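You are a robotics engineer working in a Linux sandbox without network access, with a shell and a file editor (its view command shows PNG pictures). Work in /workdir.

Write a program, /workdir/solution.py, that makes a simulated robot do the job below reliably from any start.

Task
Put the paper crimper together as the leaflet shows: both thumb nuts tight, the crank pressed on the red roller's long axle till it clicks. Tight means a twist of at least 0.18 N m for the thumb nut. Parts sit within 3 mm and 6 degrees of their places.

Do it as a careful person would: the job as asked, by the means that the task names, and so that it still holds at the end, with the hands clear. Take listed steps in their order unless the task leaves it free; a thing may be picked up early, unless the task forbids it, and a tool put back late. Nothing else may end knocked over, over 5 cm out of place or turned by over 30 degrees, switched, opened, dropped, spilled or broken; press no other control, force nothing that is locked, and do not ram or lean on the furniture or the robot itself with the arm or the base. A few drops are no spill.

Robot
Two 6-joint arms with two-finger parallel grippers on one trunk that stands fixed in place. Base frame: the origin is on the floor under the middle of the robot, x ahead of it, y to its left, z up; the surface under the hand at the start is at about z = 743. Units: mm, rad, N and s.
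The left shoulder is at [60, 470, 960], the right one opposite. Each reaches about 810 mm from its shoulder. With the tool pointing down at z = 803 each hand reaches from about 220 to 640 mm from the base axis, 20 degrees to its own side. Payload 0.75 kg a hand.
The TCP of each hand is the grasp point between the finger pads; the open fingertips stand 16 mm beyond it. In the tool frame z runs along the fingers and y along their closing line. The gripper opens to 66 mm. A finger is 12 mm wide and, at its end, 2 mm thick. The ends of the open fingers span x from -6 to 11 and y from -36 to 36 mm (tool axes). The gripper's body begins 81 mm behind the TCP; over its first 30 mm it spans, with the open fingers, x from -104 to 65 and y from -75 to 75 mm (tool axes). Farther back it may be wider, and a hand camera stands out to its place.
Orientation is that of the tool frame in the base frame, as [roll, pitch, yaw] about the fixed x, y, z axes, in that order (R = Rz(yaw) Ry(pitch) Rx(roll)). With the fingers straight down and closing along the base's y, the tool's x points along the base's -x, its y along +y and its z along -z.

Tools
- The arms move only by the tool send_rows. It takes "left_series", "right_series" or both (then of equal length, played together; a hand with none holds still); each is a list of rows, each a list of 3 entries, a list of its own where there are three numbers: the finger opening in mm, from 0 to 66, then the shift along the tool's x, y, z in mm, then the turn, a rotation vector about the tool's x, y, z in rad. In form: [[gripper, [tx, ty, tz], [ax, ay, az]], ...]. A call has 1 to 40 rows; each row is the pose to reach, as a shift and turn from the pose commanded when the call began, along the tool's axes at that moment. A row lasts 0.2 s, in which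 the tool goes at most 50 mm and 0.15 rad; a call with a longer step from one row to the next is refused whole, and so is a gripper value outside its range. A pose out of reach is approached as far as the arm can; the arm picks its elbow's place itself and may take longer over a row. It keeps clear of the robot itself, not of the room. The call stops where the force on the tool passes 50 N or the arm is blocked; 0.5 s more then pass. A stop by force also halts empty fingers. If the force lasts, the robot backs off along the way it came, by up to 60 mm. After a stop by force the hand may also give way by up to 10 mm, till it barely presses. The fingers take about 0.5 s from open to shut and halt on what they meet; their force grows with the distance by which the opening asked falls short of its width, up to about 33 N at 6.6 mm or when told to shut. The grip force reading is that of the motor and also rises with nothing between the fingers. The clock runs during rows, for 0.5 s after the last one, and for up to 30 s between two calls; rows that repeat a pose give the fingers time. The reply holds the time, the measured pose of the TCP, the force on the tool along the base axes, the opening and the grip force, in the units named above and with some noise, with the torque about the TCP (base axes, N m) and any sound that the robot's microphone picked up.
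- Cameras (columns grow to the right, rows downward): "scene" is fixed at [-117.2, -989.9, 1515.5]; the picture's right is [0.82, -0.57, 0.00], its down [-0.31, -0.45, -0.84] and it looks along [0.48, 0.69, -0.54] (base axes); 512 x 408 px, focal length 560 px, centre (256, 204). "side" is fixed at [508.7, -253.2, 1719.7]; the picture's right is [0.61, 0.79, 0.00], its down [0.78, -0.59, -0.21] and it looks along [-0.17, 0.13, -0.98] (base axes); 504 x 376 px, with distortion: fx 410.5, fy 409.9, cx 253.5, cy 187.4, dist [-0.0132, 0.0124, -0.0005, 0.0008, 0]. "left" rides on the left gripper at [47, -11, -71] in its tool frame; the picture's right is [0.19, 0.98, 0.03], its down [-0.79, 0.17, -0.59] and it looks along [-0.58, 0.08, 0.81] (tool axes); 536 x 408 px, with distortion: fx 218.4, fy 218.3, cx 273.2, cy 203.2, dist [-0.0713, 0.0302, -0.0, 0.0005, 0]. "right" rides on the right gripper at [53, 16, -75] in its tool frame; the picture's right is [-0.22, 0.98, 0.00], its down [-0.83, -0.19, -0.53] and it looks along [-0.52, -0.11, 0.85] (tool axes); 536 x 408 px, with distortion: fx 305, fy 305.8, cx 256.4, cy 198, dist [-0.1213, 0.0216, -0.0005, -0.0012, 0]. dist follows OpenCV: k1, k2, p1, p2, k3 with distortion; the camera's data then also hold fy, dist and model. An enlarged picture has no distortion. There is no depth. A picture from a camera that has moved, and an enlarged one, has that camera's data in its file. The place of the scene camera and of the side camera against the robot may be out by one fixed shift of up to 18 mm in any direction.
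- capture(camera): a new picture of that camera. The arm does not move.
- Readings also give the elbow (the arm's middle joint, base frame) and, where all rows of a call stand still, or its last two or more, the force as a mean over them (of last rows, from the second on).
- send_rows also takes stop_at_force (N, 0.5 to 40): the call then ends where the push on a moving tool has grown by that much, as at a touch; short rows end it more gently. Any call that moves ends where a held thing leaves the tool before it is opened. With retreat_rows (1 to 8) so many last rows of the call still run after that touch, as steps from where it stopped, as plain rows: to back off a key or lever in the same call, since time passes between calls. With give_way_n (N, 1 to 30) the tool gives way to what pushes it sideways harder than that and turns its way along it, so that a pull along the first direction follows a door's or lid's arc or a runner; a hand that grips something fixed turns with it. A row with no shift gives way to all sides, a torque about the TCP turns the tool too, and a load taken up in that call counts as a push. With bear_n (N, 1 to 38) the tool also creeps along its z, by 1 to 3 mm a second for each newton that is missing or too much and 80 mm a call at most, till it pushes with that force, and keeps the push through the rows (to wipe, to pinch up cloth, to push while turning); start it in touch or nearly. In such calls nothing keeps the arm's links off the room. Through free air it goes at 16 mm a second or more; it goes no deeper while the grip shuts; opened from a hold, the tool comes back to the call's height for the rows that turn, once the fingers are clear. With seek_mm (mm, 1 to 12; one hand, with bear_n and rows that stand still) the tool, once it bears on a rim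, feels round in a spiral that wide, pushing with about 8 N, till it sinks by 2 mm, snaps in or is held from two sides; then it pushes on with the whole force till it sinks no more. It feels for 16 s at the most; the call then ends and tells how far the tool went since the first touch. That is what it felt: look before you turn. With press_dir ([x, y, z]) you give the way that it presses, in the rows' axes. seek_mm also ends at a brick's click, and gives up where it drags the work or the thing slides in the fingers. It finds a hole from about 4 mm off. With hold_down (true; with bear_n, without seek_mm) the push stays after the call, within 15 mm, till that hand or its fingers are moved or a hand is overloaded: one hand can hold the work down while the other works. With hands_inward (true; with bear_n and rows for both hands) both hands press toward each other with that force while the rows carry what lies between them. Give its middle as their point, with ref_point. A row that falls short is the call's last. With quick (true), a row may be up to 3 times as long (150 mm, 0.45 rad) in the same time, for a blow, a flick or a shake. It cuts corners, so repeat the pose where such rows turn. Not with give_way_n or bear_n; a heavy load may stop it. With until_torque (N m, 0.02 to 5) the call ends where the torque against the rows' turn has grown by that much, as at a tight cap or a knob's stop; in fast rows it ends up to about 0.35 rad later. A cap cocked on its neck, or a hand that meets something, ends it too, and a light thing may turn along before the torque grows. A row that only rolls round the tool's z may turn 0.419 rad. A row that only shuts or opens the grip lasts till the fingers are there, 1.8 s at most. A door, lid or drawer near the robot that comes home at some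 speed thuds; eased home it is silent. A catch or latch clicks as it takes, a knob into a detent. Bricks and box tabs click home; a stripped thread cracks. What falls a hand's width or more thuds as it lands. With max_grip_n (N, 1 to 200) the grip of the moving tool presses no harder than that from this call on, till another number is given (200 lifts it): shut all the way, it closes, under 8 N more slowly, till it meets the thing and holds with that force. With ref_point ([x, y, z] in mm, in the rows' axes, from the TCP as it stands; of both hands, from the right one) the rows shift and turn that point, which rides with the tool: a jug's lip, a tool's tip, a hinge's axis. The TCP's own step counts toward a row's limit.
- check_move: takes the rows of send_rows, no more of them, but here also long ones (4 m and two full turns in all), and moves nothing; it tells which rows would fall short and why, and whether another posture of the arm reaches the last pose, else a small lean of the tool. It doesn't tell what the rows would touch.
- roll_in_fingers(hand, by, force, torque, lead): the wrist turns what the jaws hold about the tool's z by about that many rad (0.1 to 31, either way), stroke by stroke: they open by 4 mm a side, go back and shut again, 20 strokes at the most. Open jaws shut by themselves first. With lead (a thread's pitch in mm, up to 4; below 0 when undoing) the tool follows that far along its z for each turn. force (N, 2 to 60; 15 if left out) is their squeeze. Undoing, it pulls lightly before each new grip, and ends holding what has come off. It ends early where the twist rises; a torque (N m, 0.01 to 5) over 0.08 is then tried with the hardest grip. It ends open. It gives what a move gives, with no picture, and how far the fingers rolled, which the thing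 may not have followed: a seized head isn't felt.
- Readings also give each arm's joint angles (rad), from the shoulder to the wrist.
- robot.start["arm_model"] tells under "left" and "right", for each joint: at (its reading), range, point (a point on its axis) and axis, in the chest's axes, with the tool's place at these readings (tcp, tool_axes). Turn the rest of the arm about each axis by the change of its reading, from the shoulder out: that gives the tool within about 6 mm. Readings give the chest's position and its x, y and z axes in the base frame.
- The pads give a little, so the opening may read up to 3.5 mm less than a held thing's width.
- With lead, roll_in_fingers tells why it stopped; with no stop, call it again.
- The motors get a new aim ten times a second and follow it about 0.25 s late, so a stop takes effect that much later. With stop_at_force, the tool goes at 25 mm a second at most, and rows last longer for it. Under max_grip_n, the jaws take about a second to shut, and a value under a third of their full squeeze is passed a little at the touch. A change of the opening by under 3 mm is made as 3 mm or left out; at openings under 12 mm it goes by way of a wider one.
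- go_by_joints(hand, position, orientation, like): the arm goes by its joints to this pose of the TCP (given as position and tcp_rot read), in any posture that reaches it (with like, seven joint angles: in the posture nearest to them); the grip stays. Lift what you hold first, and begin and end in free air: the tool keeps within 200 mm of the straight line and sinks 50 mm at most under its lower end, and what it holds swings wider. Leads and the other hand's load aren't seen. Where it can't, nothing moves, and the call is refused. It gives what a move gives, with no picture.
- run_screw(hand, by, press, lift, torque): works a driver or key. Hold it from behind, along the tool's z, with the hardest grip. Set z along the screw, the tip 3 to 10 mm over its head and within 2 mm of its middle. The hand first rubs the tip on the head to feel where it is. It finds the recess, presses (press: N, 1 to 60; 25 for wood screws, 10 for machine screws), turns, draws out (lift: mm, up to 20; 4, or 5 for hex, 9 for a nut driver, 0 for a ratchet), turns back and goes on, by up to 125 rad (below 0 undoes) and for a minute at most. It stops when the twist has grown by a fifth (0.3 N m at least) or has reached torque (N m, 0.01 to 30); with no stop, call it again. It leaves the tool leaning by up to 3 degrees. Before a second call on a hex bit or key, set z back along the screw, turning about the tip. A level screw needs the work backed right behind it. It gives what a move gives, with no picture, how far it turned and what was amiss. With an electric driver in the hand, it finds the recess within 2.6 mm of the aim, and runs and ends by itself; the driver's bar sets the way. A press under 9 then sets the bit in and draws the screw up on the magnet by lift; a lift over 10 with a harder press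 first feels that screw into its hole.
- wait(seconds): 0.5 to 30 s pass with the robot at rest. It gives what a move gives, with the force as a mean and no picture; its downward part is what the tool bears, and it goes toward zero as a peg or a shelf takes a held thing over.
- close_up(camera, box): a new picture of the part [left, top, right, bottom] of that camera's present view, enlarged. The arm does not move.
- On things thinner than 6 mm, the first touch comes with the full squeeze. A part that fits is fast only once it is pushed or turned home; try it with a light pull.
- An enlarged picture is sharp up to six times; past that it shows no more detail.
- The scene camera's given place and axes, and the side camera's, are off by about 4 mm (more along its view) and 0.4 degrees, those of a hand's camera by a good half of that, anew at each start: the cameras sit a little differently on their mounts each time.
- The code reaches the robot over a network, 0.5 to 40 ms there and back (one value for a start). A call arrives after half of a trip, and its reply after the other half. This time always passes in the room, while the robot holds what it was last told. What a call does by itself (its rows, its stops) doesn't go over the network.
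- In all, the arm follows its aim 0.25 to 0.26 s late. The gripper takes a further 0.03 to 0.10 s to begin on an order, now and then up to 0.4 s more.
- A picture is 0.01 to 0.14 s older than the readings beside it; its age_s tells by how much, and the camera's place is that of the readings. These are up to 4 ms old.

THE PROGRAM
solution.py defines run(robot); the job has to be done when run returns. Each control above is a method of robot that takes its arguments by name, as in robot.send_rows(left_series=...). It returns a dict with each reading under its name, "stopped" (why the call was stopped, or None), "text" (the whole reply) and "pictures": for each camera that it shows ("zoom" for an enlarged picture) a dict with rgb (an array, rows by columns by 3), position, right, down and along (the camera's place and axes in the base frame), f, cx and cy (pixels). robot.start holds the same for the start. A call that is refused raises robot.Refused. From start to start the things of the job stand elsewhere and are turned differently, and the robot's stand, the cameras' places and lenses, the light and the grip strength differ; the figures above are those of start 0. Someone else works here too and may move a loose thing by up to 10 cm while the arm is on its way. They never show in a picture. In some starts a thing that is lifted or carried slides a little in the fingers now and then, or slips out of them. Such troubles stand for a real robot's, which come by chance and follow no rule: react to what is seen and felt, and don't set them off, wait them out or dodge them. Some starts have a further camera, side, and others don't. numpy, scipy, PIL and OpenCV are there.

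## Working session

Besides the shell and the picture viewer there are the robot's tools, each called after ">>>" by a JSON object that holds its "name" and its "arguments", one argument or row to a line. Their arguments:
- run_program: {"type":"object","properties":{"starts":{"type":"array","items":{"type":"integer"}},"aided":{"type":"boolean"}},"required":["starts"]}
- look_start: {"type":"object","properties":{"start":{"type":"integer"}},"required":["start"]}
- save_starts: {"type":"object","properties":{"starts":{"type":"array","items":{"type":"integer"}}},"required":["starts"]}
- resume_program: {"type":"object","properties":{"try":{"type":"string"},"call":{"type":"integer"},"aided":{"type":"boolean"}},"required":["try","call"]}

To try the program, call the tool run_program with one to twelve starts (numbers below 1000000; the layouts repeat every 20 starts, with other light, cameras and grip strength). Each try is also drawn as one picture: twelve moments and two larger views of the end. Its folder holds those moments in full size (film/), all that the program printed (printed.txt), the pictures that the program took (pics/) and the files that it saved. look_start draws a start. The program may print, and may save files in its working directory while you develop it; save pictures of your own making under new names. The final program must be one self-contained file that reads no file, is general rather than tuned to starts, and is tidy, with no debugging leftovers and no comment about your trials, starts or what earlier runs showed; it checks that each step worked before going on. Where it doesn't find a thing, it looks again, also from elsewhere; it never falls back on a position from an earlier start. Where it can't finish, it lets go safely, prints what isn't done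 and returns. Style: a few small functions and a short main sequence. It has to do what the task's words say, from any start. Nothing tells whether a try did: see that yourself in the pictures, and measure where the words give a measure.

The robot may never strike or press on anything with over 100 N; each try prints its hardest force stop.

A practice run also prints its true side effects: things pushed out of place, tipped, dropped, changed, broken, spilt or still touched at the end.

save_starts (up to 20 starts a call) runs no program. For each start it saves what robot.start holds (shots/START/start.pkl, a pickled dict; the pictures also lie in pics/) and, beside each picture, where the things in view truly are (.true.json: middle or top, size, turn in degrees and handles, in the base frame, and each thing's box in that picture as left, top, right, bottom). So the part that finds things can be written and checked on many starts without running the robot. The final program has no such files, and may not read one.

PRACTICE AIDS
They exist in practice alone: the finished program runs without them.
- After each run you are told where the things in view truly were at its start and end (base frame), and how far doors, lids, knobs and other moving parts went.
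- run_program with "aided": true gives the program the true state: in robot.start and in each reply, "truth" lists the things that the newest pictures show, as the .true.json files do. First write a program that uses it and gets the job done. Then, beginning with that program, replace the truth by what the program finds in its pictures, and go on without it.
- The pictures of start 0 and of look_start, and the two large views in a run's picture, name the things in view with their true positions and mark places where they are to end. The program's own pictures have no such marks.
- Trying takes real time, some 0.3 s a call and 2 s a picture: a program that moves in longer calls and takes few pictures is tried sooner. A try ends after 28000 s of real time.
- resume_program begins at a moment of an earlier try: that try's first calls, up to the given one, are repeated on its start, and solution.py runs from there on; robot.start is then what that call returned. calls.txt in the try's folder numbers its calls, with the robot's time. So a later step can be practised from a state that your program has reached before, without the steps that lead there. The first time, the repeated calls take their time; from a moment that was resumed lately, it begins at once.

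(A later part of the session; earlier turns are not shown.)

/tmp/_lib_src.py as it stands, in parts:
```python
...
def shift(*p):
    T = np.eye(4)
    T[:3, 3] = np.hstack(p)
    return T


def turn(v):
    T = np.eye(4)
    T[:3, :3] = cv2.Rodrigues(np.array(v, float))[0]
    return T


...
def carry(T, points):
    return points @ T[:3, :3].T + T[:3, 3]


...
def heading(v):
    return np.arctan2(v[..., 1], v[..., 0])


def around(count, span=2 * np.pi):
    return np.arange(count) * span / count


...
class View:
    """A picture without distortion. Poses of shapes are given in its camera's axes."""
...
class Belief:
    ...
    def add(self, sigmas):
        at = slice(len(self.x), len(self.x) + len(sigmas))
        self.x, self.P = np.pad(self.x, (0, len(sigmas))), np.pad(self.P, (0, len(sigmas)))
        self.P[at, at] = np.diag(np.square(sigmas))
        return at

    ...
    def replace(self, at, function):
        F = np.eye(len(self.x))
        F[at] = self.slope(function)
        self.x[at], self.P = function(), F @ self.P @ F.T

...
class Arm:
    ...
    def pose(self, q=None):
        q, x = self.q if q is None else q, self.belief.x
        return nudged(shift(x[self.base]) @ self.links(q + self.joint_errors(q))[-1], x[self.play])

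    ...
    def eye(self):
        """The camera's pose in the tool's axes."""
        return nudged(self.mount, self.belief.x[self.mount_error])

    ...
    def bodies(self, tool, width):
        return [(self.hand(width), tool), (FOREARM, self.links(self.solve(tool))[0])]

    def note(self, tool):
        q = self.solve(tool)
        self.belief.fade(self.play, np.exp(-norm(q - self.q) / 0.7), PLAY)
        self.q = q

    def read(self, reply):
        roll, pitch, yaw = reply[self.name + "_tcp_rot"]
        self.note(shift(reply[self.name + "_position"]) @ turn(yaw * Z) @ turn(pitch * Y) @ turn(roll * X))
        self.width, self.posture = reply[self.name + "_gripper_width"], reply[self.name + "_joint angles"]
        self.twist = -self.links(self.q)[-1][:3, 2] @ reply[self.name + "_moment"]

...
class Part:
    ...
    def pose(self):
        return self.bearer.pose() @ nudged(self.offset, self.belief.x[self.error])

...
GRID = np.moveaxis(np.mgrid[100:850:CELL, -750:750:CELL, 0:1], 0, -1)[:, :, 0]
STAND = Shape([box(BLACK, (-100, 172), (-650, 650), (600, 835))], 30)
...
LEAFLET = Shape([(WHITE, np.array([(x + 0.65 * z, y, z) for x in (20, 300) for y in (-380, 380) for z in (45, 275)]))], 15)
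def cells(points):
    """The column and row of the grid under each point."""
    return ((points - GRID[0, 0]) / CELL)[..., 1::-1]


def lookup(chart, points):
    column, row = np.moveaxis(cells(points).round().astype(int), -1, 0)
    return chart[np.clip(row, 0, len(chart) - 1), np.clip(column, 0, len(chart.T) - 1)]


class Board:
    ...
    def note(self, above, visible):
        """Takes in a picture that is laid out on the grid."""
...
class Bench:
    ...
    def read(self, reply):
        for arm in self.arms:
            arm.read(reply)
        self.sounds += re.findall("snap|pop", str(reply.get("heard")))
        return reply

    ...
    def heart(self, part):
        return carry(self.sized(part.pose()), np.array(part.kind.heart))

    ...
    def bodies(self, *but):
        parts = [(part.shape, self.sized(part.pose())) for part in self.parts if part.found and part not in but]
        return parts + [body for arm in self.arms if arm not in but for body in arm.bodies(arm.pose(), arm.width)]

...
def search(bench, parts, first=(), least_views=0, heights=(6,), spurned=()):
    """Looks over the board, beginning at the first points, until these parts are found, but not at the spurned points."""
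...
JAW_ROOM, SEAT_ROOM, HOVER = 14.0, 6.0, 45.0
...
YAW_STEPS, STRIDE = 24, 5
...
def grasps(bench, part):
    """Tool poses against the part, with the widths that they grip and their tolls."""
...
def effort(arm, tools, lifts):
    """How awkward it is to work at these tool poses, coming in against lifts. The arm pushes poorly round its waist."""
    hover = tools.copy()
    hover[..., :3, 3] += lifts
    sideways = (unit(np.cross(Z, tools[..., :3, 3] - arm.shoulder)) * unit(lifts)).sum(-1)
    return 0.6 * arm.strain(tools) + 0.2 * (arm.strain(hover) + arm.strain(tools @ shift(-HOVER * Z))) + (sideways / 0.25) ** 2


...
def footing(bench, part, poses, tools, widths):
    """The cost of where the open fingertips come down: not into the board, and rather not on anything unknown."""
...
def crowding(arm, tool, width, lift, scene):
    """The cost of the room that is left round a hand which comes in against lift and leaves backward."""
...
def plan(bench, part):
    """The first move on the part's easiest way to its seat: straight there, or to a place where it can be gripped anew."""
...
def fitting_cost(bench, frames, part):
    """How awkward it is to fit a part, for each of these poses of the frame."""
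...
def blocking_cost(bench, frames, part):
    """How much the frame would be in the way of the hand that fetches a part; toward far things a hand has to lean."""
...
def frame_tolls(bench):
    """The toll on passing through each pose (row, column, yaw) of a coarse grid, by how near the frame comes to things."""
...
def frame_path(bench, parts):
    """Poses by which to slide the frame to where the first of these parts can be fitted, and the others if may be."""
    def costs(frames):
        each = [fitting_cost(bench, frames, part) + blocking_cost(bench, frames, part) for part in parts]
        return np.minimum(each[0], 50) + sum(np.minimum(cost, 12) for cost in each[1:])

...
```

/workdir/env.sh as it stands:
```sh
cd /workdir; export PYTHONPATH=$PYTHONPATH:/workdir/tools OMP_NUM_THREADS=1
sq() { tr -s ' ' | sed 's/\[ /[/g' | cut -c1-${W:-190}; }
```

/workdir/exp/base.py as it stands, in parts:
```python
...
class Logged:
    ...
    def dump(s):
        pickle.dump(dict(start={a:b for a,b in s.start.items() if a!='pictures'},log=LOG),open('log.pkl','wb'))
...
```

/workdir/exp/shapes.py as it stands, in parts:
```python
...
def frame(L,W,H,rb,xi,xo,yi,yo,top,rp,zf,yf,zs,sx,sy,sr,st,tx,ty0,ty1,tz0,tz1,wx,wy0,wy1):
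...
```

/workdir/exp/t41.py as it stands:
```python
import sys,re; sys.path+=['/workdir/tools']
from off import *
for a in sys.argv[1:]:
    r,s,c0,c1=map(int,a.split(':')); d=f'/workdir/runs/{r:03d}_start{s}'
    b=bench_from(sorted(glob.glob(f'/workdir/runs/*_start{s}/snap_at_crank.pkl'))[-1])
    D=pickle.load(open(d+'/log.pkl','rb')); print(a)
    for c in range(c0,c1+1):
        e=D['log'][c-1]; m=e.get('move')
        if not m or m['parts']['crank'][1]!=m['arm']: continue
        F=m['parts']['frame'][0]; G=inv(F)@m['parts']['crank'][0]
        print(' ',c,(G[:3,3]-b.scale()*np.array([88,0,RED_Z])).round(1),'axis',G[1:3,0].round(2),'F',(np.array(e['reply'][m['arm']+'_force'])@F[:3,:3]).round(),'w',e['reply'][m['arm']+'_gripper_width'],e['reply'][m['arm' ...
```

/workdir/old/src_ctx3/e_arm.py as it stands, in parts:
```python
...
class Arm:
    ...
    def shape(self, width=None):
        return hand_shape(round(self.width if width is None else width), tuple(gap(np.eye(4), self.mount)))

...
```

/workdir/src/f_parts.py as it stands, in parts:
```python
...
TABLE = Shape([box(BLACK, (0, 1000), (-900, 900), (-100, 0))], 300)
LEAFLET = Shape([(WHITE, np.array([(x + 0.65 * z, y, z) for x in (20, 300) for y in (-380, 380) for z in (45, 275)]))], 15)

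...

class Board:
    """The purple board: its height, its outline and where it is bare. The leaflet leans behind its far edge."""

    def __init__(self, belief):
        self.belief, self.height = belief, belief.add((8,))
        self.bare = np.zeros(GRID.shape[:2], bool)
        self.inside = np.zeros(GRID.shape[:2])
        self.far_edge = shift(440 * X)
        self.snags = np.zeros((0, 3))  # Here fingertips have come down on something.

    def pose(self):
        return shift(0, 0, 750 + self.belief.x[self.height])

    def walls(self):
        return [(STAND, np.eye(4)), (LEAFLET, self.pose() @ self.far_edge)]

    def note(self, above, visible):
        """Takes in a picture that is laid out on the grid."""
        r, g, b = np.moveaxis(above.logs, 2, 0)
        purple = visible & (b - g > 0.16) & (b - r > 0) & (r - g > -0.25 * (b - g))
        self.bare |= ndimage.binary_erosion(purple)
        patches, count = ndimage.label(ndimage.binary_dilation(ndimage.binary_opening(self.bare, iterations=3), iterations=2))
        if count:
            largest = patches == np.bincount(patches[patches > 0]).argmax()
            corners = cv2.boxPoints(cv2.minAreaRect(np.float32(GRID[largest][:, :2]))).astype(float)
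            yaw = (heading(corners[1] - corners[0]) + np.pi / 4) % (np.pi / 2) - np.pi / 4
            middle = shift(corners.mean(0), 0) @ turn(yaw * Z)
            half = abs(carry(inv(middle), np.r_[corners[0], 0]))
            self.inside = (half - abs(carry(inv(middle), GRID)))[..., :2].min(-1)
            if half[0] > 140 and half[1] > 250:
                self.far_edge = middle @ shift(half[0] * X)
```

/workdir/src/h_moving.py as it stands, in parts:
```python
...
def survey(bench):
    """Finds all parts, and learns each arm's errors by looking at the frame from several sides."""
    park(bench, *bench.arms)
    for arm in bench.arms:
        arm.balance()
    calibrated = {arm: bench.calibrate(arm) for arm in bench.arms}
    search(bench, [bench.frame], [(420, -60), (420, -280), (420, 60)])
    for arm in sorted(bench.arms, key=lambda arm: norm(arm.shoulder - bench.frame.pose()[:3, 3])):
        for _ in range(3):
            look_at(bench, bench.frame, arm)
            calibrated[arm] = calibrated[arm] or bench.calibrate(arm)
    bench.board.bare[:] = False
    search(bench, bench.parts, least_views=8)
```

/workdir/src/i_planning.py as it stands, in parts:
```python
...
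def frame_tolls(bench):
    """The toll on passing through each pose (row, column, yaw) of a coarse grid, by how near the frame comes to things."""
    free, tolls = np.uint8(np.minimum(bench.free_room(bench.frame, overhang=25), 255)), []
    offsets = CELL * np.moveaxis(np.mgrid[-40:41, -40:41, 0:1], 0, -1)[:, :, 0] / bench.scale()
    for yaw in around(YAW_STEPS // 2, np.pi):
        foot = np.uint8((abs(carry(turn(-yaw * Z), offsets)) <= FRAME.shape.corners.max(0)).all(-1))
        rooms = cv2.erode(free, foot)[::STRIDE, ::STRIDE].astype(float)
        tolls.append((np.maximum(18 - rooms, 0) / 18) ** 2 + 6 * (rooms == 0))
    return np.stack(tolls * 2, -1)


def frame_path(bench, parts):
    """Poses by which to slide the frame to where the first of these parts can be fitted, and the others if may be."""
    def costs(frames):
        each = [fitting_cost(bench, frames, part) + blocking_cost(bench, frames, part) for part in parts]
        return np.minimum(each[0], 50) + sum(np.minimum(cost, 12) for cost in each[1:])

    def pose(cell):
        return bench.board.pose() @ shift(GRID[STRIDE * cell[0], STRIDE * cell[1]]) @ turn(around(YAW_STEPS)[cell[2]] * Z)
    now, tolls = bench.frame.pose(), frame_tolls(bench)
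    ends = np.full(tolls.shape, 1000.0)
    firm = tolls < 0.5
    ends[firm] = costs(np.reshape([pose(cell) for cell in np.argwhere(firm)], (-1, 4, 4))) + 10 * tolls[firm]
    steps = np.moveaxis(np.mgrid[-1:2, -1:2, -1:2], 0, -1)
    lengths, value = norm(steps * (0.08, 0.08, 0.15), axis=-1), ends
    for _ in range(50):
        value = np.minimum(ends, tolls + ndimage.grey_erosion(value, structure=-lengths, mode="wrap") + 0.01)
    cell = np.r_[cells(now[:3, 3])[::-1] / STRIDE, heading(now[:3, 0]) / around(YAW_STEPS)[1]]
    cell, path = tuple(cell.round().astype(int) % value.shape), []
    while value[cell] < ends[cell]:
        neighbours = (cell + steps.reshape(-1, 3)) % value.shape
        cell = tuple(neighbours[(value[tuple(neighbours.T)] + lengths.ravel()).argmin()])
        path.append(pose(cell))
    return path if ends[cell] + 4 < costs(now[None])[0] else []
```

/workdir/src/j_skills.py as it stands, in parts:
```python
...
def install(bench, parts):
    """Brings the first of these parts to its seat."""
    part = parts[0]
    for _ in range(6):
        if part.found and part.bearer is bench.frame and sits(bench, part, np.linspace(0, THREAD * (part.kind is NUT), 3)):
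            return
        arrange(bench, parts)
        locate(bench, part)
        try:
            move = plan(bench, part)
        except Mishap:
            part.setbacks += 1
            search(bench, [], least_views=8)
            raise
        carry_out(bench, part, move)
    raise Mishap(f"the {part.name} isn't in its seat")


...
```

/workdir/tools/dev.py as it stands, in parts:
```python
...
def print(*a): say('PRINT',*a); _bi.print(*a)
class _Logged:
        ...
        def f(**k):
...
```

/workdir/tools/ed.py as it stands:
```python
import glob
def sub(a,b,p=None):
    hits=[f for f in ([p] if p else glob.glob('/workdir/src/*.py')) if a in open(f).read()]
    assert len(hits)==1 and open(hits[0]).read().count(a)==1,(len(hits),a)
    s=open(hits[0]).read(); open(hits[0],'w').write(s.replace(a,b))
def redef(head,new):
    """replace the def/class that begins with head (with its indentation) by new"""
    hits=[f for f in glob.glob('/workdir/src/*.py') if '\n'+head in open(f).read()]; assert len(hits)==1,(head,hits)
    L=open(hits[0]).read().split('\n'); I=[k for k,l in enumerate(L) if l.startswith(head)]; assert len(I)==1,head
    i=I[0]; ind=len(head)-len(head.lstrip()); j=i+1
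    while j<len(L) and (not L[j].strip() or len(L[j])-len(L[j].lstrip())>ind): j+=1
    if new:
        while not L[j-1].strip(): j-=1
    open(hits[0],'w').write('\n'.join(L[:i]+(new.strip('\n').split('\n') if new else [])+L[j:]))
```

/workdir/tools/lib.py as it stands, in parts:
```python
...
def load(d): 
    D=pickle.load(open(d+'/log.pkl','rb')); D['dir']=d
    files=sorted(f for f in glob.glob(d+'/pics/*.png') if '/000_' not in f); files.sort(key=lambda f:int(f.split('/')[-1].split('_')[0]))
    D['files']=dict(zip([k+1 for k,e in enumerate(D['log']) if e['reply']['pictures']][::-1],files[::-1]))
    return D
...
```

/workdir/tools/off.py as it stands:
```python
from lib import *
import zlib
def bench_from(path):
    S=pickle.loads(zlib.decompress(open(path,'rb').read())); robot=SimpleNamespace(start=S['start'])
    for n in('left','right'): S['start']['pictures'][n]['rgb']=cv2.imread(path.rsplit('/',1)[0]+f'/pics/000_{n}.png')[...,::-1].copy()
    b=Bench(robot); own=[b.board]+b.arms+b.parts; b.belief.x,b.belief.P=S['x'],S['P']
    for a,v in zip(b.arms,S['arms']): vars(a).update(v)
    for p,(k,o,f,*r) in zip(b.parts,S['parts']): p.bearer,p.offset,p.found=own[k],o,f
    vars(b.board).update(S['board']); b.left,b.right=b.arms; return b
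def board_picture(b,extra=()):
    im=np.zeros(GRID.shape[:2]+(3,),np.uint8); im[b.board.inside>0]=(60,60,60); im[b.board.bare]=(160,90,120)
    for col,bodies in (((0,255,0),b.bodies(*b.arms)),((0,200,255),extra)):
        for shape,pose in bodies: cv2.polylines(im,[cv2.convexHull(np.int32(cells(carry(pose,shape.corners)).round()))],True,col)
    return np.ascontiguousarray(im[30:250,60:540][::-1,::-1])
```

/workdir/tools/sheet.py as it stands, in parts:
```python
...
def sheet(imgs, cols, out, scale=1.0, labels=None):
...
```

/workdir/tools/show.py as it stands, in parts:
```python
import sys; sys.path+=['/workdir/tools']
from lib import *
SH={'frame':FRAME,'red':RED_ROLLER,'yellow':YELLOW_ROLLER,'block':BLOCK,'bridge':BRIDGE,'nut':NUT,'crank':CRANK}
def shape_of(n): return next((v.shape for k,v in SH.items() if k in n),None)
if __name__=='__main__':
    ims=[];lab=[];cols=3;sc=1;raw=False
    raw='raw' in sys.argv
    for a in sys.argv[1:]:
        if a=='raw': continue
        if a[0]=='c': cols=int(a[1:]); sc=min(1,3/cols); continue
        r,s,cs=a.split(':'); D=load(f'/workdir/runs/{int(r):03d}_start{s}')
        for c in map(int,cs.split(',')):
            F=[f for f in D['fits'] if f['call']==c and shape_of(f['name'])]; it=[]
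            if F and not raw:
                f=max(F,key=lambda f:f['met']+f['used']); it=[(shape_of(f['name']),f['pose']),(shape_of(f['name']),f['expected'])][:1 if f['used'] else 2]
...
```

```bash
. /workdir/env.sh; cd /workdir; nproc; cat > exp/t48.py <<'E'
import sys,os; sys.path+=['/workdir/tools']
from off import *
from multiprocessing import Pool
def one(f):
    r=f.split('/')[-2]; b=bench_from(f)
    if 'redroller' in f: vars(b.board).update(pickle.load(open(f'/tmp/board_{r}.pkl','rb')))
    parts=[p for p in [b.red,b.yellow,*b.blocks,b.bridge,*b.nuts,b.crank] if p.bearer is b.board]
    path=frame_path(b,parts); t=frame_tolls(b)
    def cost(F):
        each=[fitting_cost(b,F[None],p)+blocking_cost(b,F[None],p) for p in parts]; return f"{min(each[0][0],50):.0f}+{sum(min(c[0],12) for c in each[1:]):.0f}"
    def toll(T): return t[tuple(np.r_[cells(T[:3,3])[::-1]/STRIDE,heading(T[:3,0])/around(YAW_STEPS)[1]].round().astype(int)%t.shape)]
    s=''.join('X' if toll(T)>5 else str(min(9,int(10*toll(T)))) for T in [b.frame.pose()]+path)
    return f"{r[-3:]} {cost(b.frame.pose())}"+(f" > {cost(path[-1])} {s}" if path else '')
with Pool(4) as P: print('\n'.join(P.map(one,sorted(f'/workdir/runs/{x[11:-4]}/snap_at_{sys.argv[1]}.pkl' for x in glob.glob('/tmp/board_*.pkl') if x[11:14]>='029'))))
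E
time python exp/t48.py redroller
```

```text
1
180 50+19 > 1+6 30000000000000000000000
182 7+18 > 1+3 3000000000
184 7+26 > 1+3 000000000
185 7+32 > 1+6 00000
187 1+52 > 1+2 0000000000000
188 7+19 > 7+3 1000000001
189 1+27 > 1+3 0000000000
190 50+56 > 1+14 1000000000000000003
196 1+9 > 1+4 00000
198 50+56 > 7+8 31010000101000000000
200 50+19 > 1+6 30000000000000000000000
210 50+56 > 7+8 100000000000
212 1+9 > 1+2 0000
213 50+40 > 1+6 30000000000000000
214 7+45 > 1+3 000000
215 50+47 > 1+19 00010033003
217 1+32 > 1+2 300000000
218 50+56 > 7+8 51000000000000000000
219 1+14 > 1+5 0000000
238 50+56 > 7+8 0000000000000000000
241 7+22 > 1+3 000000
242 7+18 > 1+3 1000000000
243 1+7 > 1+2 0000000000
244 7+26 > 1+3 000000000
245 7+32 > 2+6 20000
246 7+8 > 1+3 1000000000
247 1+52 > 1+2 0000000000000
248 7+19 > 7+5 0000000000
249 1+27 > 1+3 0000000000
251 50+73 > 1+3 10000000000000000000
256 1+9 > 1+4 000000
259 1+14 > 1+6 3000000
real	0m14.686s
user	0m27.716s
sys	0m1.023s
```

```bash
. /workdir/env.sh; cd /workdir; cat > /tmp/e.py <<'E'
import sys,re; sys.path+=['/workdir/tools']
from ed import *
sub('** 2 + 6 * (rooms == 0))','** 2 + 25 * (rooms == 0))')
sub('''    cell, path = tuple(cell.round().astype(int) % value.shape), []
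    while value[cell] < ends[cell]:
''','''    cell, path = tuple(cell.round().astype(int) % value.shape), []
    worthwhile = value[cell] - tolls[cell] + 3 < costs(now[None])[0]
    while worthwhile and value[cell] < ends[cell]:
''')
sub('''    return path if ends[cell] + 4 < costs(now[None])[0] else []''','''    return path''')
E
python /tmp/e.py; tools/lg 39 256 255 290 | cut -c1-130 | head -30; tools/lg 39 256 0 112 | grep -B1 "saw block"; python - <<'E'
import sys,os; sys.path+=['/workdir/tools']
from off import *
b=bench_from('/workdir/runs/039_start256/snap_at_firstblock.pkl'); p=b.blocks[0]
D=load('/workdir/runs/039_start256')
for c in (250,270,285,320,355,460):
    m=[e['move'] for e in D['log'][:c] if 'move' in e][-1]; T=m['parts']['first block'][0]; print(c,T[:3,3],T[2,:3])
print(b.board.pose()[2,3],lookup(b.board.inside,T[:3,3]),b.board.far_edge[:2])
E
```

```text
[255] glide [-0.3 -0.7 1.1 0.1 -0. -0.1] [0. 0. -5.]
[256] glide [-1.2 -1. 0.7 0.3 -0.2 0.1] [1. 0. -4.]
[262] saw yellow roller met 0.83 shown 0.81 chi 0 off [0.1 1.2 1. -0.1 -0. 0.]
[263] saw frame met 0.68 shown 0.75 chi 2 off [0. -0.6 -0.2 -0.3 0.1 0.1]
[263] SITS yellow roller True let go at [0.4 -0.1 0.1 -0.2 -0.1 0.1] seen [0.2 0.4 0.5 0. -0.2 0.2]
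[263] SNAP at_firstblock 263
[265] saw block met 0.79 shown 1.00 chi 1 off [-0.8 -1.7 0.8 0.2 -0.2 -0.6]
[266] examine first block [437. -474. 743.] 0.77 1.00
[266] saw block met 0.77 shown 1.00 chi 2 off [-0. -9.5 0. 0.6 0. -0.1]
[268] saw block met 0.79 shown 1.00 chi 2 off [0.3 -2.6 0.8 0.2 0.2 0.7]
[288] PRINT Trouble: no hand can take the part to its seat
[289] anchor [0. 0. 0. 0. 0. 0.] [2. -0. 1.]
[76] examine first block [440. -472. 750.] 0.67 0.84
[76] saw block met 0.67 shown 0.84 chi 3 off [0. -12.9 -0. 1.1 -0. 0.7]
[77] examine second block [255. -290. 750.] 0.74 1.00
[77] saw block met 0.74 shown 1.00 chi 0 off [0. -0. -4. -0.1 -0.2 -0.]
250 [ 436.6  -473.22  744.25] [ 0.01  1.   -0.  ]
270 [ 436.77 -474.09  742.24] [ 0.01  1.   -0.01]
285 [ 436.77 -474.09  742.24] [ 0.01  1.   -0.01]
320 [ 436.54 -473.92  742.02] [ 0.01  1.   -0.01]
355 [ 436.53 -474.03  742.08] [ 0.01  1.   -0.01]
460 [ 436.8  -474.01  742.1 ] [ 0.01  1.   -0.01]
743.3124413822713 -27.751505 [[   0.97    0.24    0.    470.27]
 [  -0.24    0.97    0.   -227.1 ]]
```

```bash
. /workdir/env.sh; cd /workdir; python - <<'E'
import sys,os; sys.path+=['/workdir/tools']
from off import *
b=bench_from('/workdir/runs/039_start256/snap_at_firstblock.pkl'); p=b.blocks[0]; arm=b.right
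tools,widths,tolls=grasps(b,p); P=p.pose()
ef=effort(arm,P@tools,HOVER*Z); ft=footing(b,p,P[None],tools,widths)[0]
for k in np.argsort(ef+ft+tolls)[:14]:
    print(k,round(widths[k]),tolls[k],(-57*(P@tools[k])[:2,2]).round(),f'{ef[k]:.1f} {ft[k]:.1f}',[round(crowding(arm,P@tools[k],widths[k]+JAW_ROOM,Z,s),1) for s in (b.bodies(p,*b.arms),b.board.walls())])
for walls in (b.board.walls(),b.board.walls()[:1]):
    b.board.walls=lambda:walls
    try: m=plan(b,p); print(m.arm.name,m.width,m.place[:3,3])
    except Mishap as x: print(x)
E
```

```text
18 17 0.0 [-0. -1.] 0.0 2.0 [0.0, inf]
73 23 0.0 [-0. -1.] 0.0 2.0 [0.0, inf]
143 23 0.0 [7. 7.] 0.1 2.0 [0.0, inf]
20 17 0.0 [ 7. -7.] 0.1 2.0 [0.0, inf]
16 17 0.0 [-7.  6.] 0.1 2.0 [0.0, inf]
75 23 0.0 [-7. -8.] 0.2 2.0 [0.0, inf]
74 23 0.0 [-7. -8.] 0.4 2.0 [0.0, inf]
72 23 0.0 [-0. -1.] 0.4 2.0 [0.0, inf]
17 17 0.0 [-7.  6.] 0.4 2.0 [0.0, inf]
141 23 0.0 [13. 14.] 0.5 2.0 [0.0, inf]
19 17 0.0 [-0. -1.] 0.5 2.0 [0.0, inf]
22 17 0.0 [ 14. -14.] 0.5 2.0 [0.0, inf]
76 23 0.0 [-13. -15.] 0.6 2.0 [0.0, inf]
142 23 0.0 [7. 7.] 0.6 2.0 [0.0, inf]
no hand can take the part to its seat
right 17.117876921793243 [290.48 -95.05 836.44]
```

```bash
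. /workdir/env.sh; cd /workdir; cat > exp/t49.py <<'E'
import sys,os; sys.path+=['/workdir/tools']
from off import *
V=pickle.load(open('/tmp/views.pkl','rb')); cast=pickle.load(open('/tmp/cast.pkl','rb')); ims=[]; lab=[]; seen=set()
for r in sorted({v['run'] for v in V})[::-1]:
    if int(r[-3:])%20 in seen: continue
    seen.add(int(r[-3:])%20)
    b=bench_from(f'/workdir/runs/{r}/snap_at_redroller.pkl'); b.board.bare[:]=False; wood=np.zeros_like(b.board.bare); vis=wood.copy()
    for v in [v for v in V if v['run']==r and v['call']>22]:
        A=View(dict(rgb=v['rgb']/cast[r,v['arm']],f=1,cx=0,cy=0)); b.board.note(A,v['vis']); wood|=ndimage.binary_erosion(v['vis']&(A.logs[...,0]-A.logs[...,2]>0.2)); vis|=v['vis']
    im=np.zeros(wood.shape+(3,),np.uint8); im[vis]=255; im[wood]=(60,160,200); im[b.board.inside>0]=(160,90,120)
    ims.append(np.ascontiguousarray(im[::-1,::-1])); lab.append(r[-3:])
sheet(ims,4,'/workdir/view/a.png',0.55,lab)
E
python exp/t49.py
```

```text
(no output)
```

View /workdir/view/a.png

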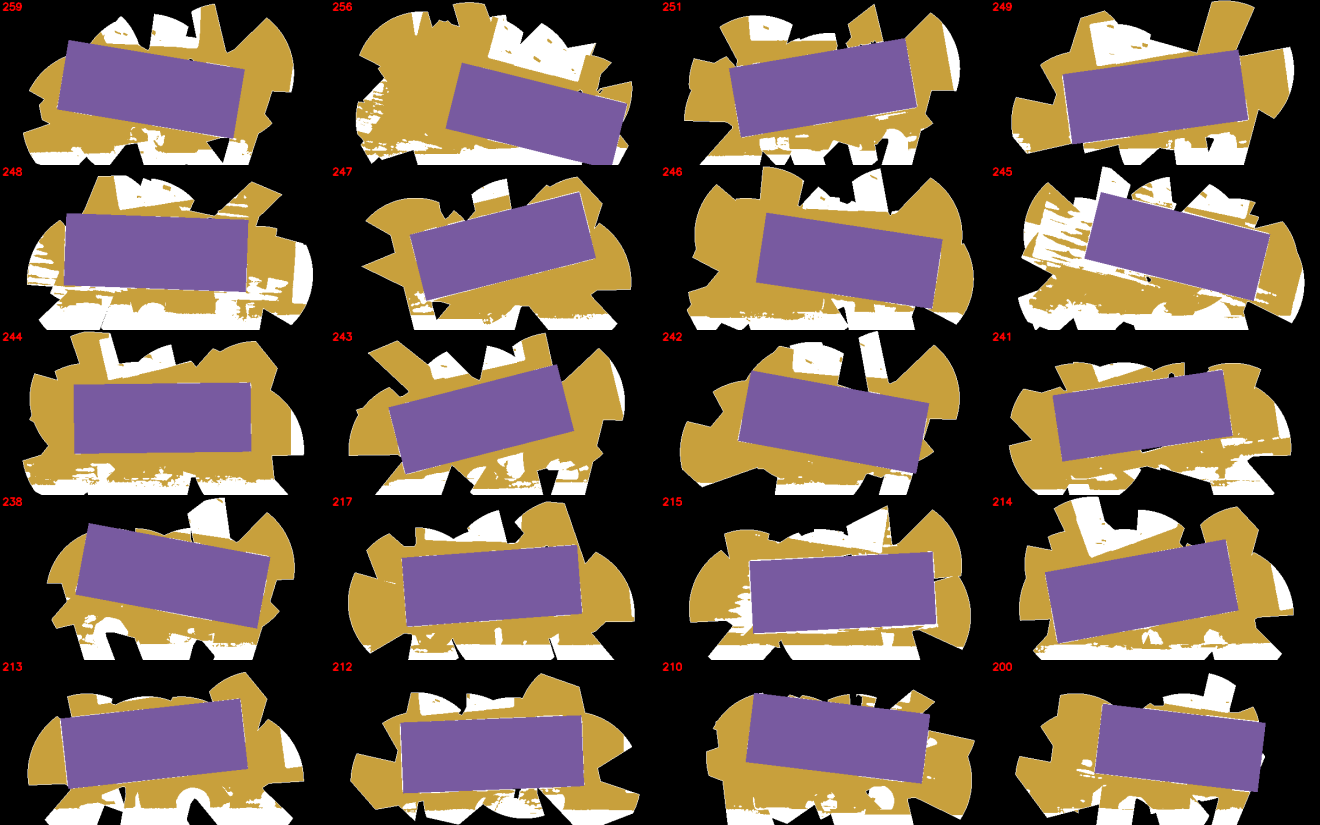

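```bash
. /workdir/env.sh; cd /workdir; grep -n "far_edge\|LEAFLET" src/*; cat > /tmp/e.py <<'E'
import sys,re; sys.path+=['/workdir/tools']
from ed import *
sub('''for x in (20, 300) for y in (-380, 380) for z in (45, 275)]))], 15)''','''for x in (0, 100) for y in (-48, 48) for z in (-115, 115)]))], 15)
STRIPS = np.arange(-336, 337, 96)''')
redef('class Board:','''
class Board:
    """The purple board: its height, its outline and where it is bare. The leaflet leans somewhere behind its far edge."""

    def __init__(self, belief):
        self.belief, self.height = belief, belief.add((8,))
        self.bare, self.table = np.zeros((2, *GRID.shape[:2]), bool)
        self.inside = np.zeros(GRID.shape[:2])
        self.snags = np.zeros((0, 3))  # Here fingertips have come down on something.
        self.feet = np.array([shift(460, y, 0) for y in STRIPS])

    def pose(self):
        return shift(0, 0, 750 + self.belief.x[self.height])

    def walls(self):
        return [(STAND, np.eye(4))] + [(LEAFLET, pose) for pose in self.pose() @ self.feet @ shift(104, 0, 160)]

    def note(self, above, visible):
        """Takes in a picture that is laid out on the grid."""
        r, g, b = np.moveaxis(above.logs, 2, 0)
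        self.bare |= ndimage.binary_erosion(visible & (b - g > 0.16) & (b - r > 0) & (r - g > -0.25 * (b - g)))
        self.table |= ndimage.binary_erosion(visible & (r - b > 0.16))
        patches, count = ndimage.label(ndimage.binary_dilation(ndimage.binary_opening(self.bare, iterations=3), iterations=2))
        if count:
            largest = patches == np.bincount(patches[patches > 0]).argmax()
            corners = cv2.boxPoints(cv2.minAreaRect(np.float32(GRID[largest][:, :2]))).astype(float)
            yaw = (heading(corners[1] - corners[0]) + np.pi / 4) % (np.pi / 2) - np.pi / 4
            middle = shift(corners.mean(0), 0) @ turn(yaw * Z)
            half = abs(carry(inv(middle), np.r_[corners[0], 0]))
            self.inside = (half - abs(carry(inv(middle), GRID)))[..., :2].min(-1)
            if half[0] > 140 and half[1] > 250:
                self.bound_leaflet(middle @ shift(half[0] * X))

    def bound_leaflet(self, edge):
        """In each strip behind the far edge, takes the leaflet to stand from where no table has been seen."""
        table = ndimage.binary_closing(self.table | (self.inside > 0), iterations=8)
        strip = np.moveaxis(np.mgrid[30:200:10, -70:71:10, 0:1], 0, -1)
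        for foot, y in zip(self.feet, STRIPS):
            clear = lookup(table, carry(edge @ shift(y * Y), strip)).all((1, 2))
            foot[:] = edge @ shift(20 + 10 * np.cumprod(clear).sum(), y, 0)
''')
E
python /tmp/e.py; python - <<'E'
s=open('/workdir/exp/t49.py').read()
s=s.replace("    ims.append","""    for T in b.board.feet: cv2.polylines(im,[np.int32(cells(carry(T,np.array([[0,-48,0],[0,48,0.]]))))],False,(0,0,255),3)
    pickle.dump({k:v for k,v in vars(b.board).items() if isinstance(v,np.ndarray)},open(f'/tmp/board_{r}.pkl','wb'))
    ims.append""").replace("im[wood]","im[b.board.table]").replace("im[::-1,::-1]","im[:100:-1,::-1]")
open('/workdir/exp/t49.py','w').write(s)
E
python exp/t49.py; python - <<'E'
import sys,os; sys.path+=['/workdir/tools']
from off import *
b=bench_from('/workdir/runs/039_start256/snap_at_firstblock.pkl'); p=b.blocks[0]
b.board.feet=pickle.load(open('/tmp/board_039_start256.pkl','rb'))['feet']
m=plan(b,p); print(m.arm.name,m.width,m.place[:3,3],-57*(p.pose()@m.grasp)[:2,2],-57*(m.place@m.grasp)[:2,2])
E
```

```text
src/f_parts.py:94:LEAFLET = Shape([(WHITE, np.array([(x + 0.65 * z, y, z) for x in (20, 300) for y in (-380, 380) for z in (45, 275)]))], 15)
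src/f_parts.py:114:        self.far_edge = shift(440 * X)
src/f_parts.py:121:        return [(STAND, np.eye(4)), (LEAFLET, self.pose() @ self.far_edge)]
src/f_parts.py:137:                self.far_edge = middle @ shift(half[0] * X)
right 17.117876921793243 [ 425.  -200.   751.5] [-7.44  6.11] [-0.   9.9]
```

View /workdir/view/a.png

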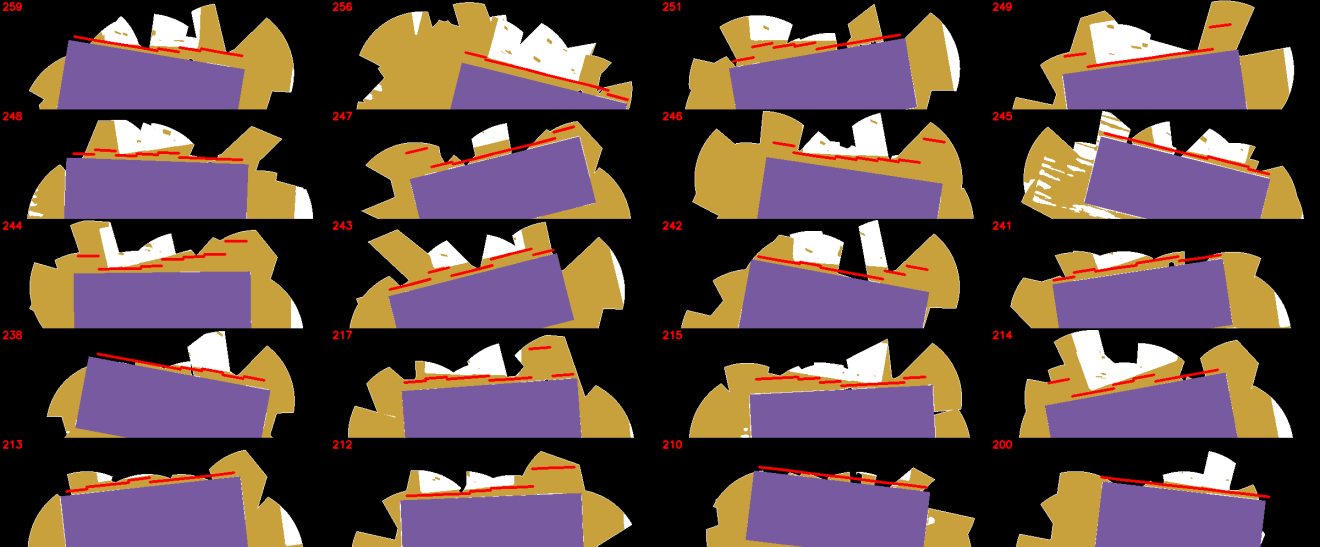

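```bash
. /workdir/env.sh; cd /workdir; cat > /tmp/e.py <<'E'
import sys,re; sys.path+=['/workdir/tools']
from ed import *
sub('np.mgrid[30:200:10,','np.mgrid[35:200:10,')
sub('    bench.board.bare[:] = False','    bench.board.bare[:] = bench.board.table[:] = False')
sub('''            search(bench, [], least_views=8)
            raise''','''            search(bench, [], [bench.heart(part) + 40 * X] * 2, least_views=10)
            raise''')
E
python /tmp/e.py; for s in 242 245 248 249 251; do echo == $s; tools/lg 39 $s | grep -B5 -A0 "PRINT" | cut -c1-120; done
```

```text
== 242
[224] glide [-0.9 -0.4 -0.2 0.1 -0.1 -0.1] [0. -1. 1.]
[225] grip 28.3
[226] TEXT stopped in row 4 (left hand): the held thing left the tool*
[227] anchor [0.6 0.7 -0.1 0.1 -0.1 -0.1] [2. -1. -1.]
[228] anchor [0. 0. 0. 0. 0. 0.] [-2. 0. -1.]
[228] PRINT Trouble: the left arm stopped: stopped in row 4 (left hand): the held thing left the tool; the commanded pos
--
[468] saw nut met 0.79 shown 1.00 chi 2 off [0.9 -1.4 0.5 -0.3 0.1 33.9]
[468] PLAN first nut right [263.1 -158.4 752.5] up [0. -0. 1.] w 25.4 lean [-9.9 0.8] [-0. -9.9] seat [354. -147.]
[471] saw nut met 0.82 shown 1.00 chi 2 off [-0.4 0.5 0.6 -0.1 0.1 0.]
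[472] glide [0.3 -1.8 0.4 -0.4 0.4 -0.5] [-3. -4. 2.]
[473] MISSED False first nut by right ['0.10/1.00', '0.11/1.00', '0.11/0.97']
[473] PRINT Trouble: the first nut isn't where it was
== 245
[401] saw nut met 0.74 shown 1.00 chi 1 off [0.8 -0. 0.8 0. 0. -16.3]
[401] PLAN first nut right [459.9 -339.1 754.5] up [0. 0. 1.] w 24.5 lean [-0. -0.] [-0. 0.] seat [428. -123.]
[403] saw nut met 0.74 shown 1.00 chi 0 off [-0.4 0.1 1.1 -0.1 0. -10.1]
[404] glide [0.9 0.1 0. -0.2 0.1 -0.1] [1. 1. 2.]
[405] MISSED False first nut by right ['0.08/1.00', '0.11/1.00', '0.11/1.00']
[405] PRINT Trouble: the first nut isn't where it was
--
[678] glide [0.5 0.5 -1.3 0. -0.1 -0.2] [-9. -11. -2.]
[682] saw nut met 0.86 shown 1.00 chi 1 off [-1.2 -4.1 3. -2. 0.6 2.3]
[683] MISSED False frame by left ['0.08/0.30', '0.10/0.28', '0.18/0.30']
[683] SITS second nut True let go at [0.1 0.1 3.8 0. 0. 0.] seen [-0.8 -0.7 0.8 -0.9 0.3 0.]
[687] MISSED False frame by right ['0.18/0.48', '0.19/0.49', '0.25/0.54']
[687] PRINT Trouble: the frame isn't where it was
== 248
[183] glide [0.7 -0.9 2. -0.4 0.2 0.] [5. -16. -4.]
[184] glide [0.3 -1.8 5. -0.5 -0.2 -0.1] [-0. 1. -0.]
[185] glide [1.2 -2. 6.1 -0.5 -0.7 -0.6] [-0. -4. 2.]
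[186] saw frame met 0.66 shown 0.67 chi 0 off [0.2 -0.2 -0.4 -0. 0. 0.]
[187] saw red roller met 0.73 shown 0.72 chi 1 off [0.3 0.3 0.2 3.9 0.6 0.1]
[187] PRINT Trouble: the red roller doesn't go in
--
[745] grip 16.5
[746] glide [-2.3 0.9 -3.2 0.2 0.3 0.] [-0. 1. -4.]
[747] TEXT stopped in row 19 (left hand): the held thing left the tool*
[748] anchor [-0.6 0.2 0.1 0.1 0.2 0.] [-5. 3. -2.]
[749] anchor [-0.2 0. 0. 0. 0.1 -0.] [-1. 0. -1.]
[749] PRINT Trouble: the left arm stopped: stopped in row 19 (left hand): the held thing left the tool; the commanded po
== 249
[726] TEXT the left tool went since the first touch: [6.8, -12.5, -0.3]|stopped in row 2 (left hand): it sank and bears 
[727] anchor [-0.4 0.4 0. 0.2 0. -0.2] [-2. 3. -0.]
[728] anchor [0. 0.1 0.1 0.2 0.2 -0.1] [-1. -1. 1.]
[729] saw frame met 0.80 shown 0.24 chi 9 off [0.3 0.4 -0.6 -0.6 -0. -0.3]
[730] MISSED False crank by left ['0.17/0.16', '0.45/0.16']
[730] PRINT Trouble: the crank isn't where it was
== 251
[422] glide [2.5 1.4 3.3 0. -0.3 -0.1] [8. 5. 3.]
[423] glide [2.1 1.2 3.3 0.4 -0.8 0.1] [12. 6. 1.]
[424] glide [2. 1.2 3.4 0.2 -0.7 0.3] [-8. -5. 6.]
[425] glide [2.1 1.2 3.3 0.3 -0.6 0.3] [-3. -2. 9.]
[426] glide [1.8 0.9 3.3 0.1 -0.6 0.4] [10. 5. 8.]
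[426] PRINT Trouble: the fingers don't get round the bridge
--
[810] TEXT the left tool went since the first touch: [2.6, -6.2, 2.3]|stopped in row 2 (left hand): it sank and bears ag
[811] anchor [-0.1 -0.3 0.2 -0.1 -0. -0.2] [-2. 3. -0.]
[812] anchor [0.3 0.3 0.1 0.2 -0.2 -0.] [2. 2. 2.]
[813] saw frame met 0.67 shown 0.30 chi 1 off [-1.1 -0.2 -0.6 -0.2 0.1 0.1]
[814] MISSED False crank by left ['0.16/0.73', '0.28/0.77', '0.20/0.65']
[814] PRINT Trouble: the crank isn't where it was
```

```bash
. /workdir/env.sh; cd /workdir; tools/lg 39 245 655 700 | cut -c1-110; python exp/t41.py 39:251:800:812 39:249:718:728; python tools/show.py 39:251:803,814 39:249:730 39:245:683 c4
```

```text
[655] glide [0.5 -1.2 -1.3 0. -0. -0.1] [10. 14. -0.]
[656] glide [0.5 -0.1 0.7 0. 0.2 0.2] [-7. -11. -1.]
[657] grip 22.8
[658] TEXT stopped in row 28 (right hand): the torque grew by the amount asked*
[659] anchor [-0.1 0. 0.1 -0. -0. 0.2] [-6. -9. -6.]
[660] anchor [-0.5 -0.2 0.1 0. 0.2 -0.] [-3. 0. -3.]
[660] roll 1.35 0.02
[662] roll 1.38 0.28
[663] roll 1.43 0.37
[667] saw nut met 0.75 shown 1.00 chi 21 off [-5.8 -0.5 -1.8 -0.1 0.3 -0.3]
[668] glide [-0.8 0.7 0.1 -0. -0.1 0.2] [-8. -12. -2.]
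[669] grip 23.1
[671] roll -2.38 0.29
[672] roll -2.33 0.37
[676] glide [1.4 1.5 6.2 0.5 -0.3 0.1] [-3. -4. -2.]
[677] glide [0.5 1.3 2.6 0.4 -0.2 0.] [-2. -1. -3.]
[678] glide [0.5 0.5 -1.3 0. -0.1 -0.2] [-9. -11. -2.]
[682] saw nut met 0.86 shown 1.00 chi 1 off [-1.2 -4.1 3. -2. 0.6 2.3]
[683] MISSED False frame by left ['0.08/0.30', '0.10/0.28', '0.18/0.30']
[683] SITS second nut True let go at [0.1 0.1 3.8 0. 0. 0.] seen [-0.8 -0.7 0.8 -0.9 0.3 0.]
[687] MISSED False frame by right ['0.18/0.48', '0.19/0.49', '0.25/0.54']
[687] PRINT Trouble: the frame isn't where it was
[688] anchor [-0.5 0.5 -0. 0.1 0.1 0.] [1. 0. 0.]
[690] anchor [0. -0. 0. -0. 0. 0.2] [-3. -2. -0.]
[692] glide [0.9 -2. -6.3 -0.5 0.5 -0.4] [1. 2. -3.]
[696] MISSED False frame by right ['0.15/0.61', '0.24/0.65', '0.23/0.66']
[697] examine frame [401. -55. 776.] 0.71 0.58
[697] saw frame met 0.71 shown 0.58 chi 0 off [-0. -0. 0.7 -0.1 0. 0.]
[699] saw frame met 0.78 shown 0.57 chi 1 off [0. -0.1 -0.4 -0.2 -0.1 0.]
[700] rate frame [76 0]
39:251:800:812
  805 [25.7  0.4 -0.3] axis [0. 0.] F [6. 4. 2.] w 16.2 33.2
  806 [20.8  0.2 -0.2] axis [0. 0.] F [6. 3. 1.] w 16.2 32.3
  807 [16.5 -0.7 -0.8] axis [-0. -0.] F [7. 4. 0.] w 16.2 33.4
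  808 [15.7 -1.4 -1.9] axis [0.   0.01] F [11.  4.  2.] w 16.2 33.8
  812 [ 9.1 -2.4 -0.3] axis [-0.01  0.05] F [4. 2. 0.] w 15.1 33.0
39:249:718:728
  720 [25.6  0.7 -0.6] axis [-0.01  0.01] F [5. 1. 3.] w 16.1 32.1
  721 [19.6 -0.8  1. ] axis [ 0. -0.] F [6. 2. 1.] w 16.1 31.9
  722 [21.  -0.1  0.2] axis [0. 0.] F [-7. -0. -3.] w 16.1 32.6
  723 [17.5  0.6  0.1] axis [0.   0.01] F [7. 1. 1.] w 16.1 31.8
  724 [14.2  0.5 -0.6] axis [-0.  0.] F [7. 0. 6.] w 16.1 31.7
  728 [ 0.2  0.5 -1.1] axis [-0.02  0.02] F [ 4.  1. -1.] w 16.1 32.5
```

View /workdir/view/a.png

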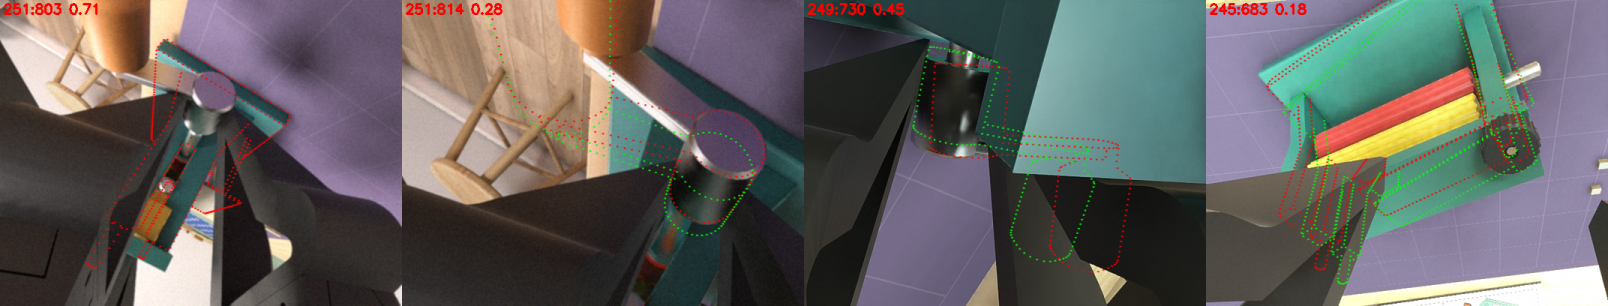

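```bash
. /workdir/env.sh; cd /workdir; tools/lg 39 248 112 170 | cut -c1-100 | grep -v "^\[1[12][0-9]\] glide"; tools/ev 39 248 0 260 | cut -c1-120
```

```text
[116] saw red roller met 0.68 shown 1.00 chi 4 off [-0.6 -1.1 3.7 0.1 0. 0.2]
[117] rate red roller [62 5]
[117] PLAN red roller left [371.1 281.1 766.5] up [0. 0. 1.] w 29.4 lean [-0.5 -19.5] [19.5 31.5] se
[119] saw red roller met 0.72 shown 0.87 chi 3 off [2. 1. 1.4 -0.2 -0.4 -0.]
[121] saw red roller met 0.72 shown 0.90 chi 1 off [0.9 0.1 0.9 -0.1 -0.5 -0.]
[125] grip 28.6
[128] saw red roller met 0.67 shown 0.83 chi 0 off [0.4 -0. -0.2 -1.7 -0.2 -0.1]
[129] saw frame met 0.79 shown 0.40 chi 4 off [-1. -1.1 1. -0. 0.2 0.]
[131] saw frame met 0.72 shown 0.88 chi 1 off [-0.3 -0.3 0. -0.1 -0.1 -0.1]
[132] glide [-0.3 0.7 -3.1 0.6 0.4 0.] [0. -3. 1.]
[133] glide [-1.2 -0.4 -1.4 -0.1 -0.1 -0.2] [-0. 0. 0.]
[134] saw red roller met 0.67 shown 0.83 chi 1 off [-2.2 -0.2 1.9 -1.4 0.3 -0.2]
[135] saw frame met 0.78 shown 0.26 chi 11 off [0.3 -0.2 -0.1 -0.2 0.2 0.]
[136] saw red roller met 0.72 shown 0.77 chi 0 off [0.2 -0.1 0.2 -2.3 -0.1 0.1]
[137] glide [-0.6 1.3 -5. 0.7 0.3 0.1] [-4. 15. -2.]
[138] glide [0.5 1.6 -4.2 0.4 -0.1 0.2] [6. -20. -3.]
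[139] glide [-1.1 -0.4 -0.7 0.4 0.1 -0.4] [-2. 1. -6.]
[140] glide [-0.6 -0.3 -0.4 0.2 0.1 -0.1] [2. -5. -4.]
[141] glide [0.9 -1.5 3.8 -0.6 -0.1 -0.1] [1. -2. 2.]
[142] glide [1.2 -1.4 4.6 -0.9 -0.3 0.2] [-0. 2. 2.]
[143] saw frame met 0.68 shown 0.68 chi 1 off [0.1 -0.2 -0.2 -0.1 0. 0.]
[144] saw red roller met 0.69 shown 0.74 chi 1 off [-1.3 0.1 1.8 1.2 0.9 0.1]
[145] glide [0.9 -2.8 9.2 -1.4 -0.5 0.3] [-4. 15. 2.]
[146] saw frame met 0.64 shown 0.67 chi 0 off [-0. -0.1 0. -0. -0. -0.1]
[147] saw red roller met 0.71 shown 0.72 chi 0 off [-1.1 -0.3 1.6 -0. 0.5 0.1]
[148] glide [1.2 0.6 -1.8 -0.1 0.1 0.1] [-0. 1. -6.]
[149] saw frame met 0.65 shown 0.71 chi 0 off [0. 0.1 0. -0.1 -0. 0.1]
[150] saw red roller met 0.65 shown 0.87 chi 0 off [-1.2 -2.2 2.8 -1.6 -0.5 0.2]
[151] glide [0. -0.1 -3.1 -0.2 -0.1 0.2] [5. -19. -4.]
[152] glide [0.2 0.5 -1.2 0.2 -0.1 0.1] [1. -0. -6.]
[153] glide [1.4 0.1 2.6 -0.1 -0. -0.] [0. -0. 0.]
[154] glide [-0.1 -0.7 5.4 -0.3 -0. 0.2] [0. 0. 2.]
[155] saw frame met 0.62 shown 0.67 chi 0 off [-0. 0. 0.2 0. -0. -0.1]
[156] saw red roller met 0.75 shown 0.67 chi 0 off [-1.4 2.1 0.2 4.5 1.4 -0.1]
[157] glide [-0.1 -1.6 6.9 -0.4 -0.2 -0.4] [-3. 14. -0.]
[158] saw frame met 0.65 shown 0.69 chi 0 off [0.1 -0. -0.1 0. 0. 0.]
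[159] saw red roller met 0.76 shown 0.69 chi 1 off [0.6 -0.3 0.1 5.1 0. 0.]
[160] glide [0.6 0.7 -2.3 0. 0.1 -0.2] [1. -2. -7.]
[161] saw frame met 0.67 shown 0.70 chi 0 off [0. -0. -0.2 -0. -0. 0.1]
[162] saw red roller met 0.66 shown 0.82 chi 2 off [-0.7 -0.2 -0.5 -1.7 -0.9 -0.2]
[163] glide [0.6 -1.3 -0.7 0.2 0.2 -0.1] [6. -19. -3.]
[164] glide [0.2 -0.1 -0.4 0.1 0.1 -0.1] [6. -19. -4.]
[165] glide [-0.2 -0.7 2. 0.3 -0.5 -0.8] [2. -11. 5.]
[166] glide [0.2 -1.6 5.9 -1. -0.3 0.] [0. -2. -1.]
[167] saw frame met 0.68 shown 0.68 chi 0 off [0.1 -0.1 -0.2 -0. 0. 0.]
[168] saw red roller met 0.69 shown 0.76 chi 1 off [0.1 0.2 0.3 4.4 -0.8 -0.1]
[169] glide [-0.2 -2. 5. -0.4 -0.5 -0.4] [2. -6. 0.]
[170] saw frame met 0.70 shown 0.68 chi 0 off [0.1 -0.1 -0. -0. -0. 0.]
[82] SLIDE [415 -208] 65 to [362 -100] 120 9
[107] SLID [363 -100] 120
[117] PLAN red roller left [371.1 281.1 766.5] lean [-0.5 -19.5] [19.5 31.5] seat [363 -100]
[187] PRINT Trouble: the red roller doesn't go in
[214] PLAN red roller left [413.5 62 766.7] lean [-16.9 9.8] [19.5 31.5] seat [363 -98]
```

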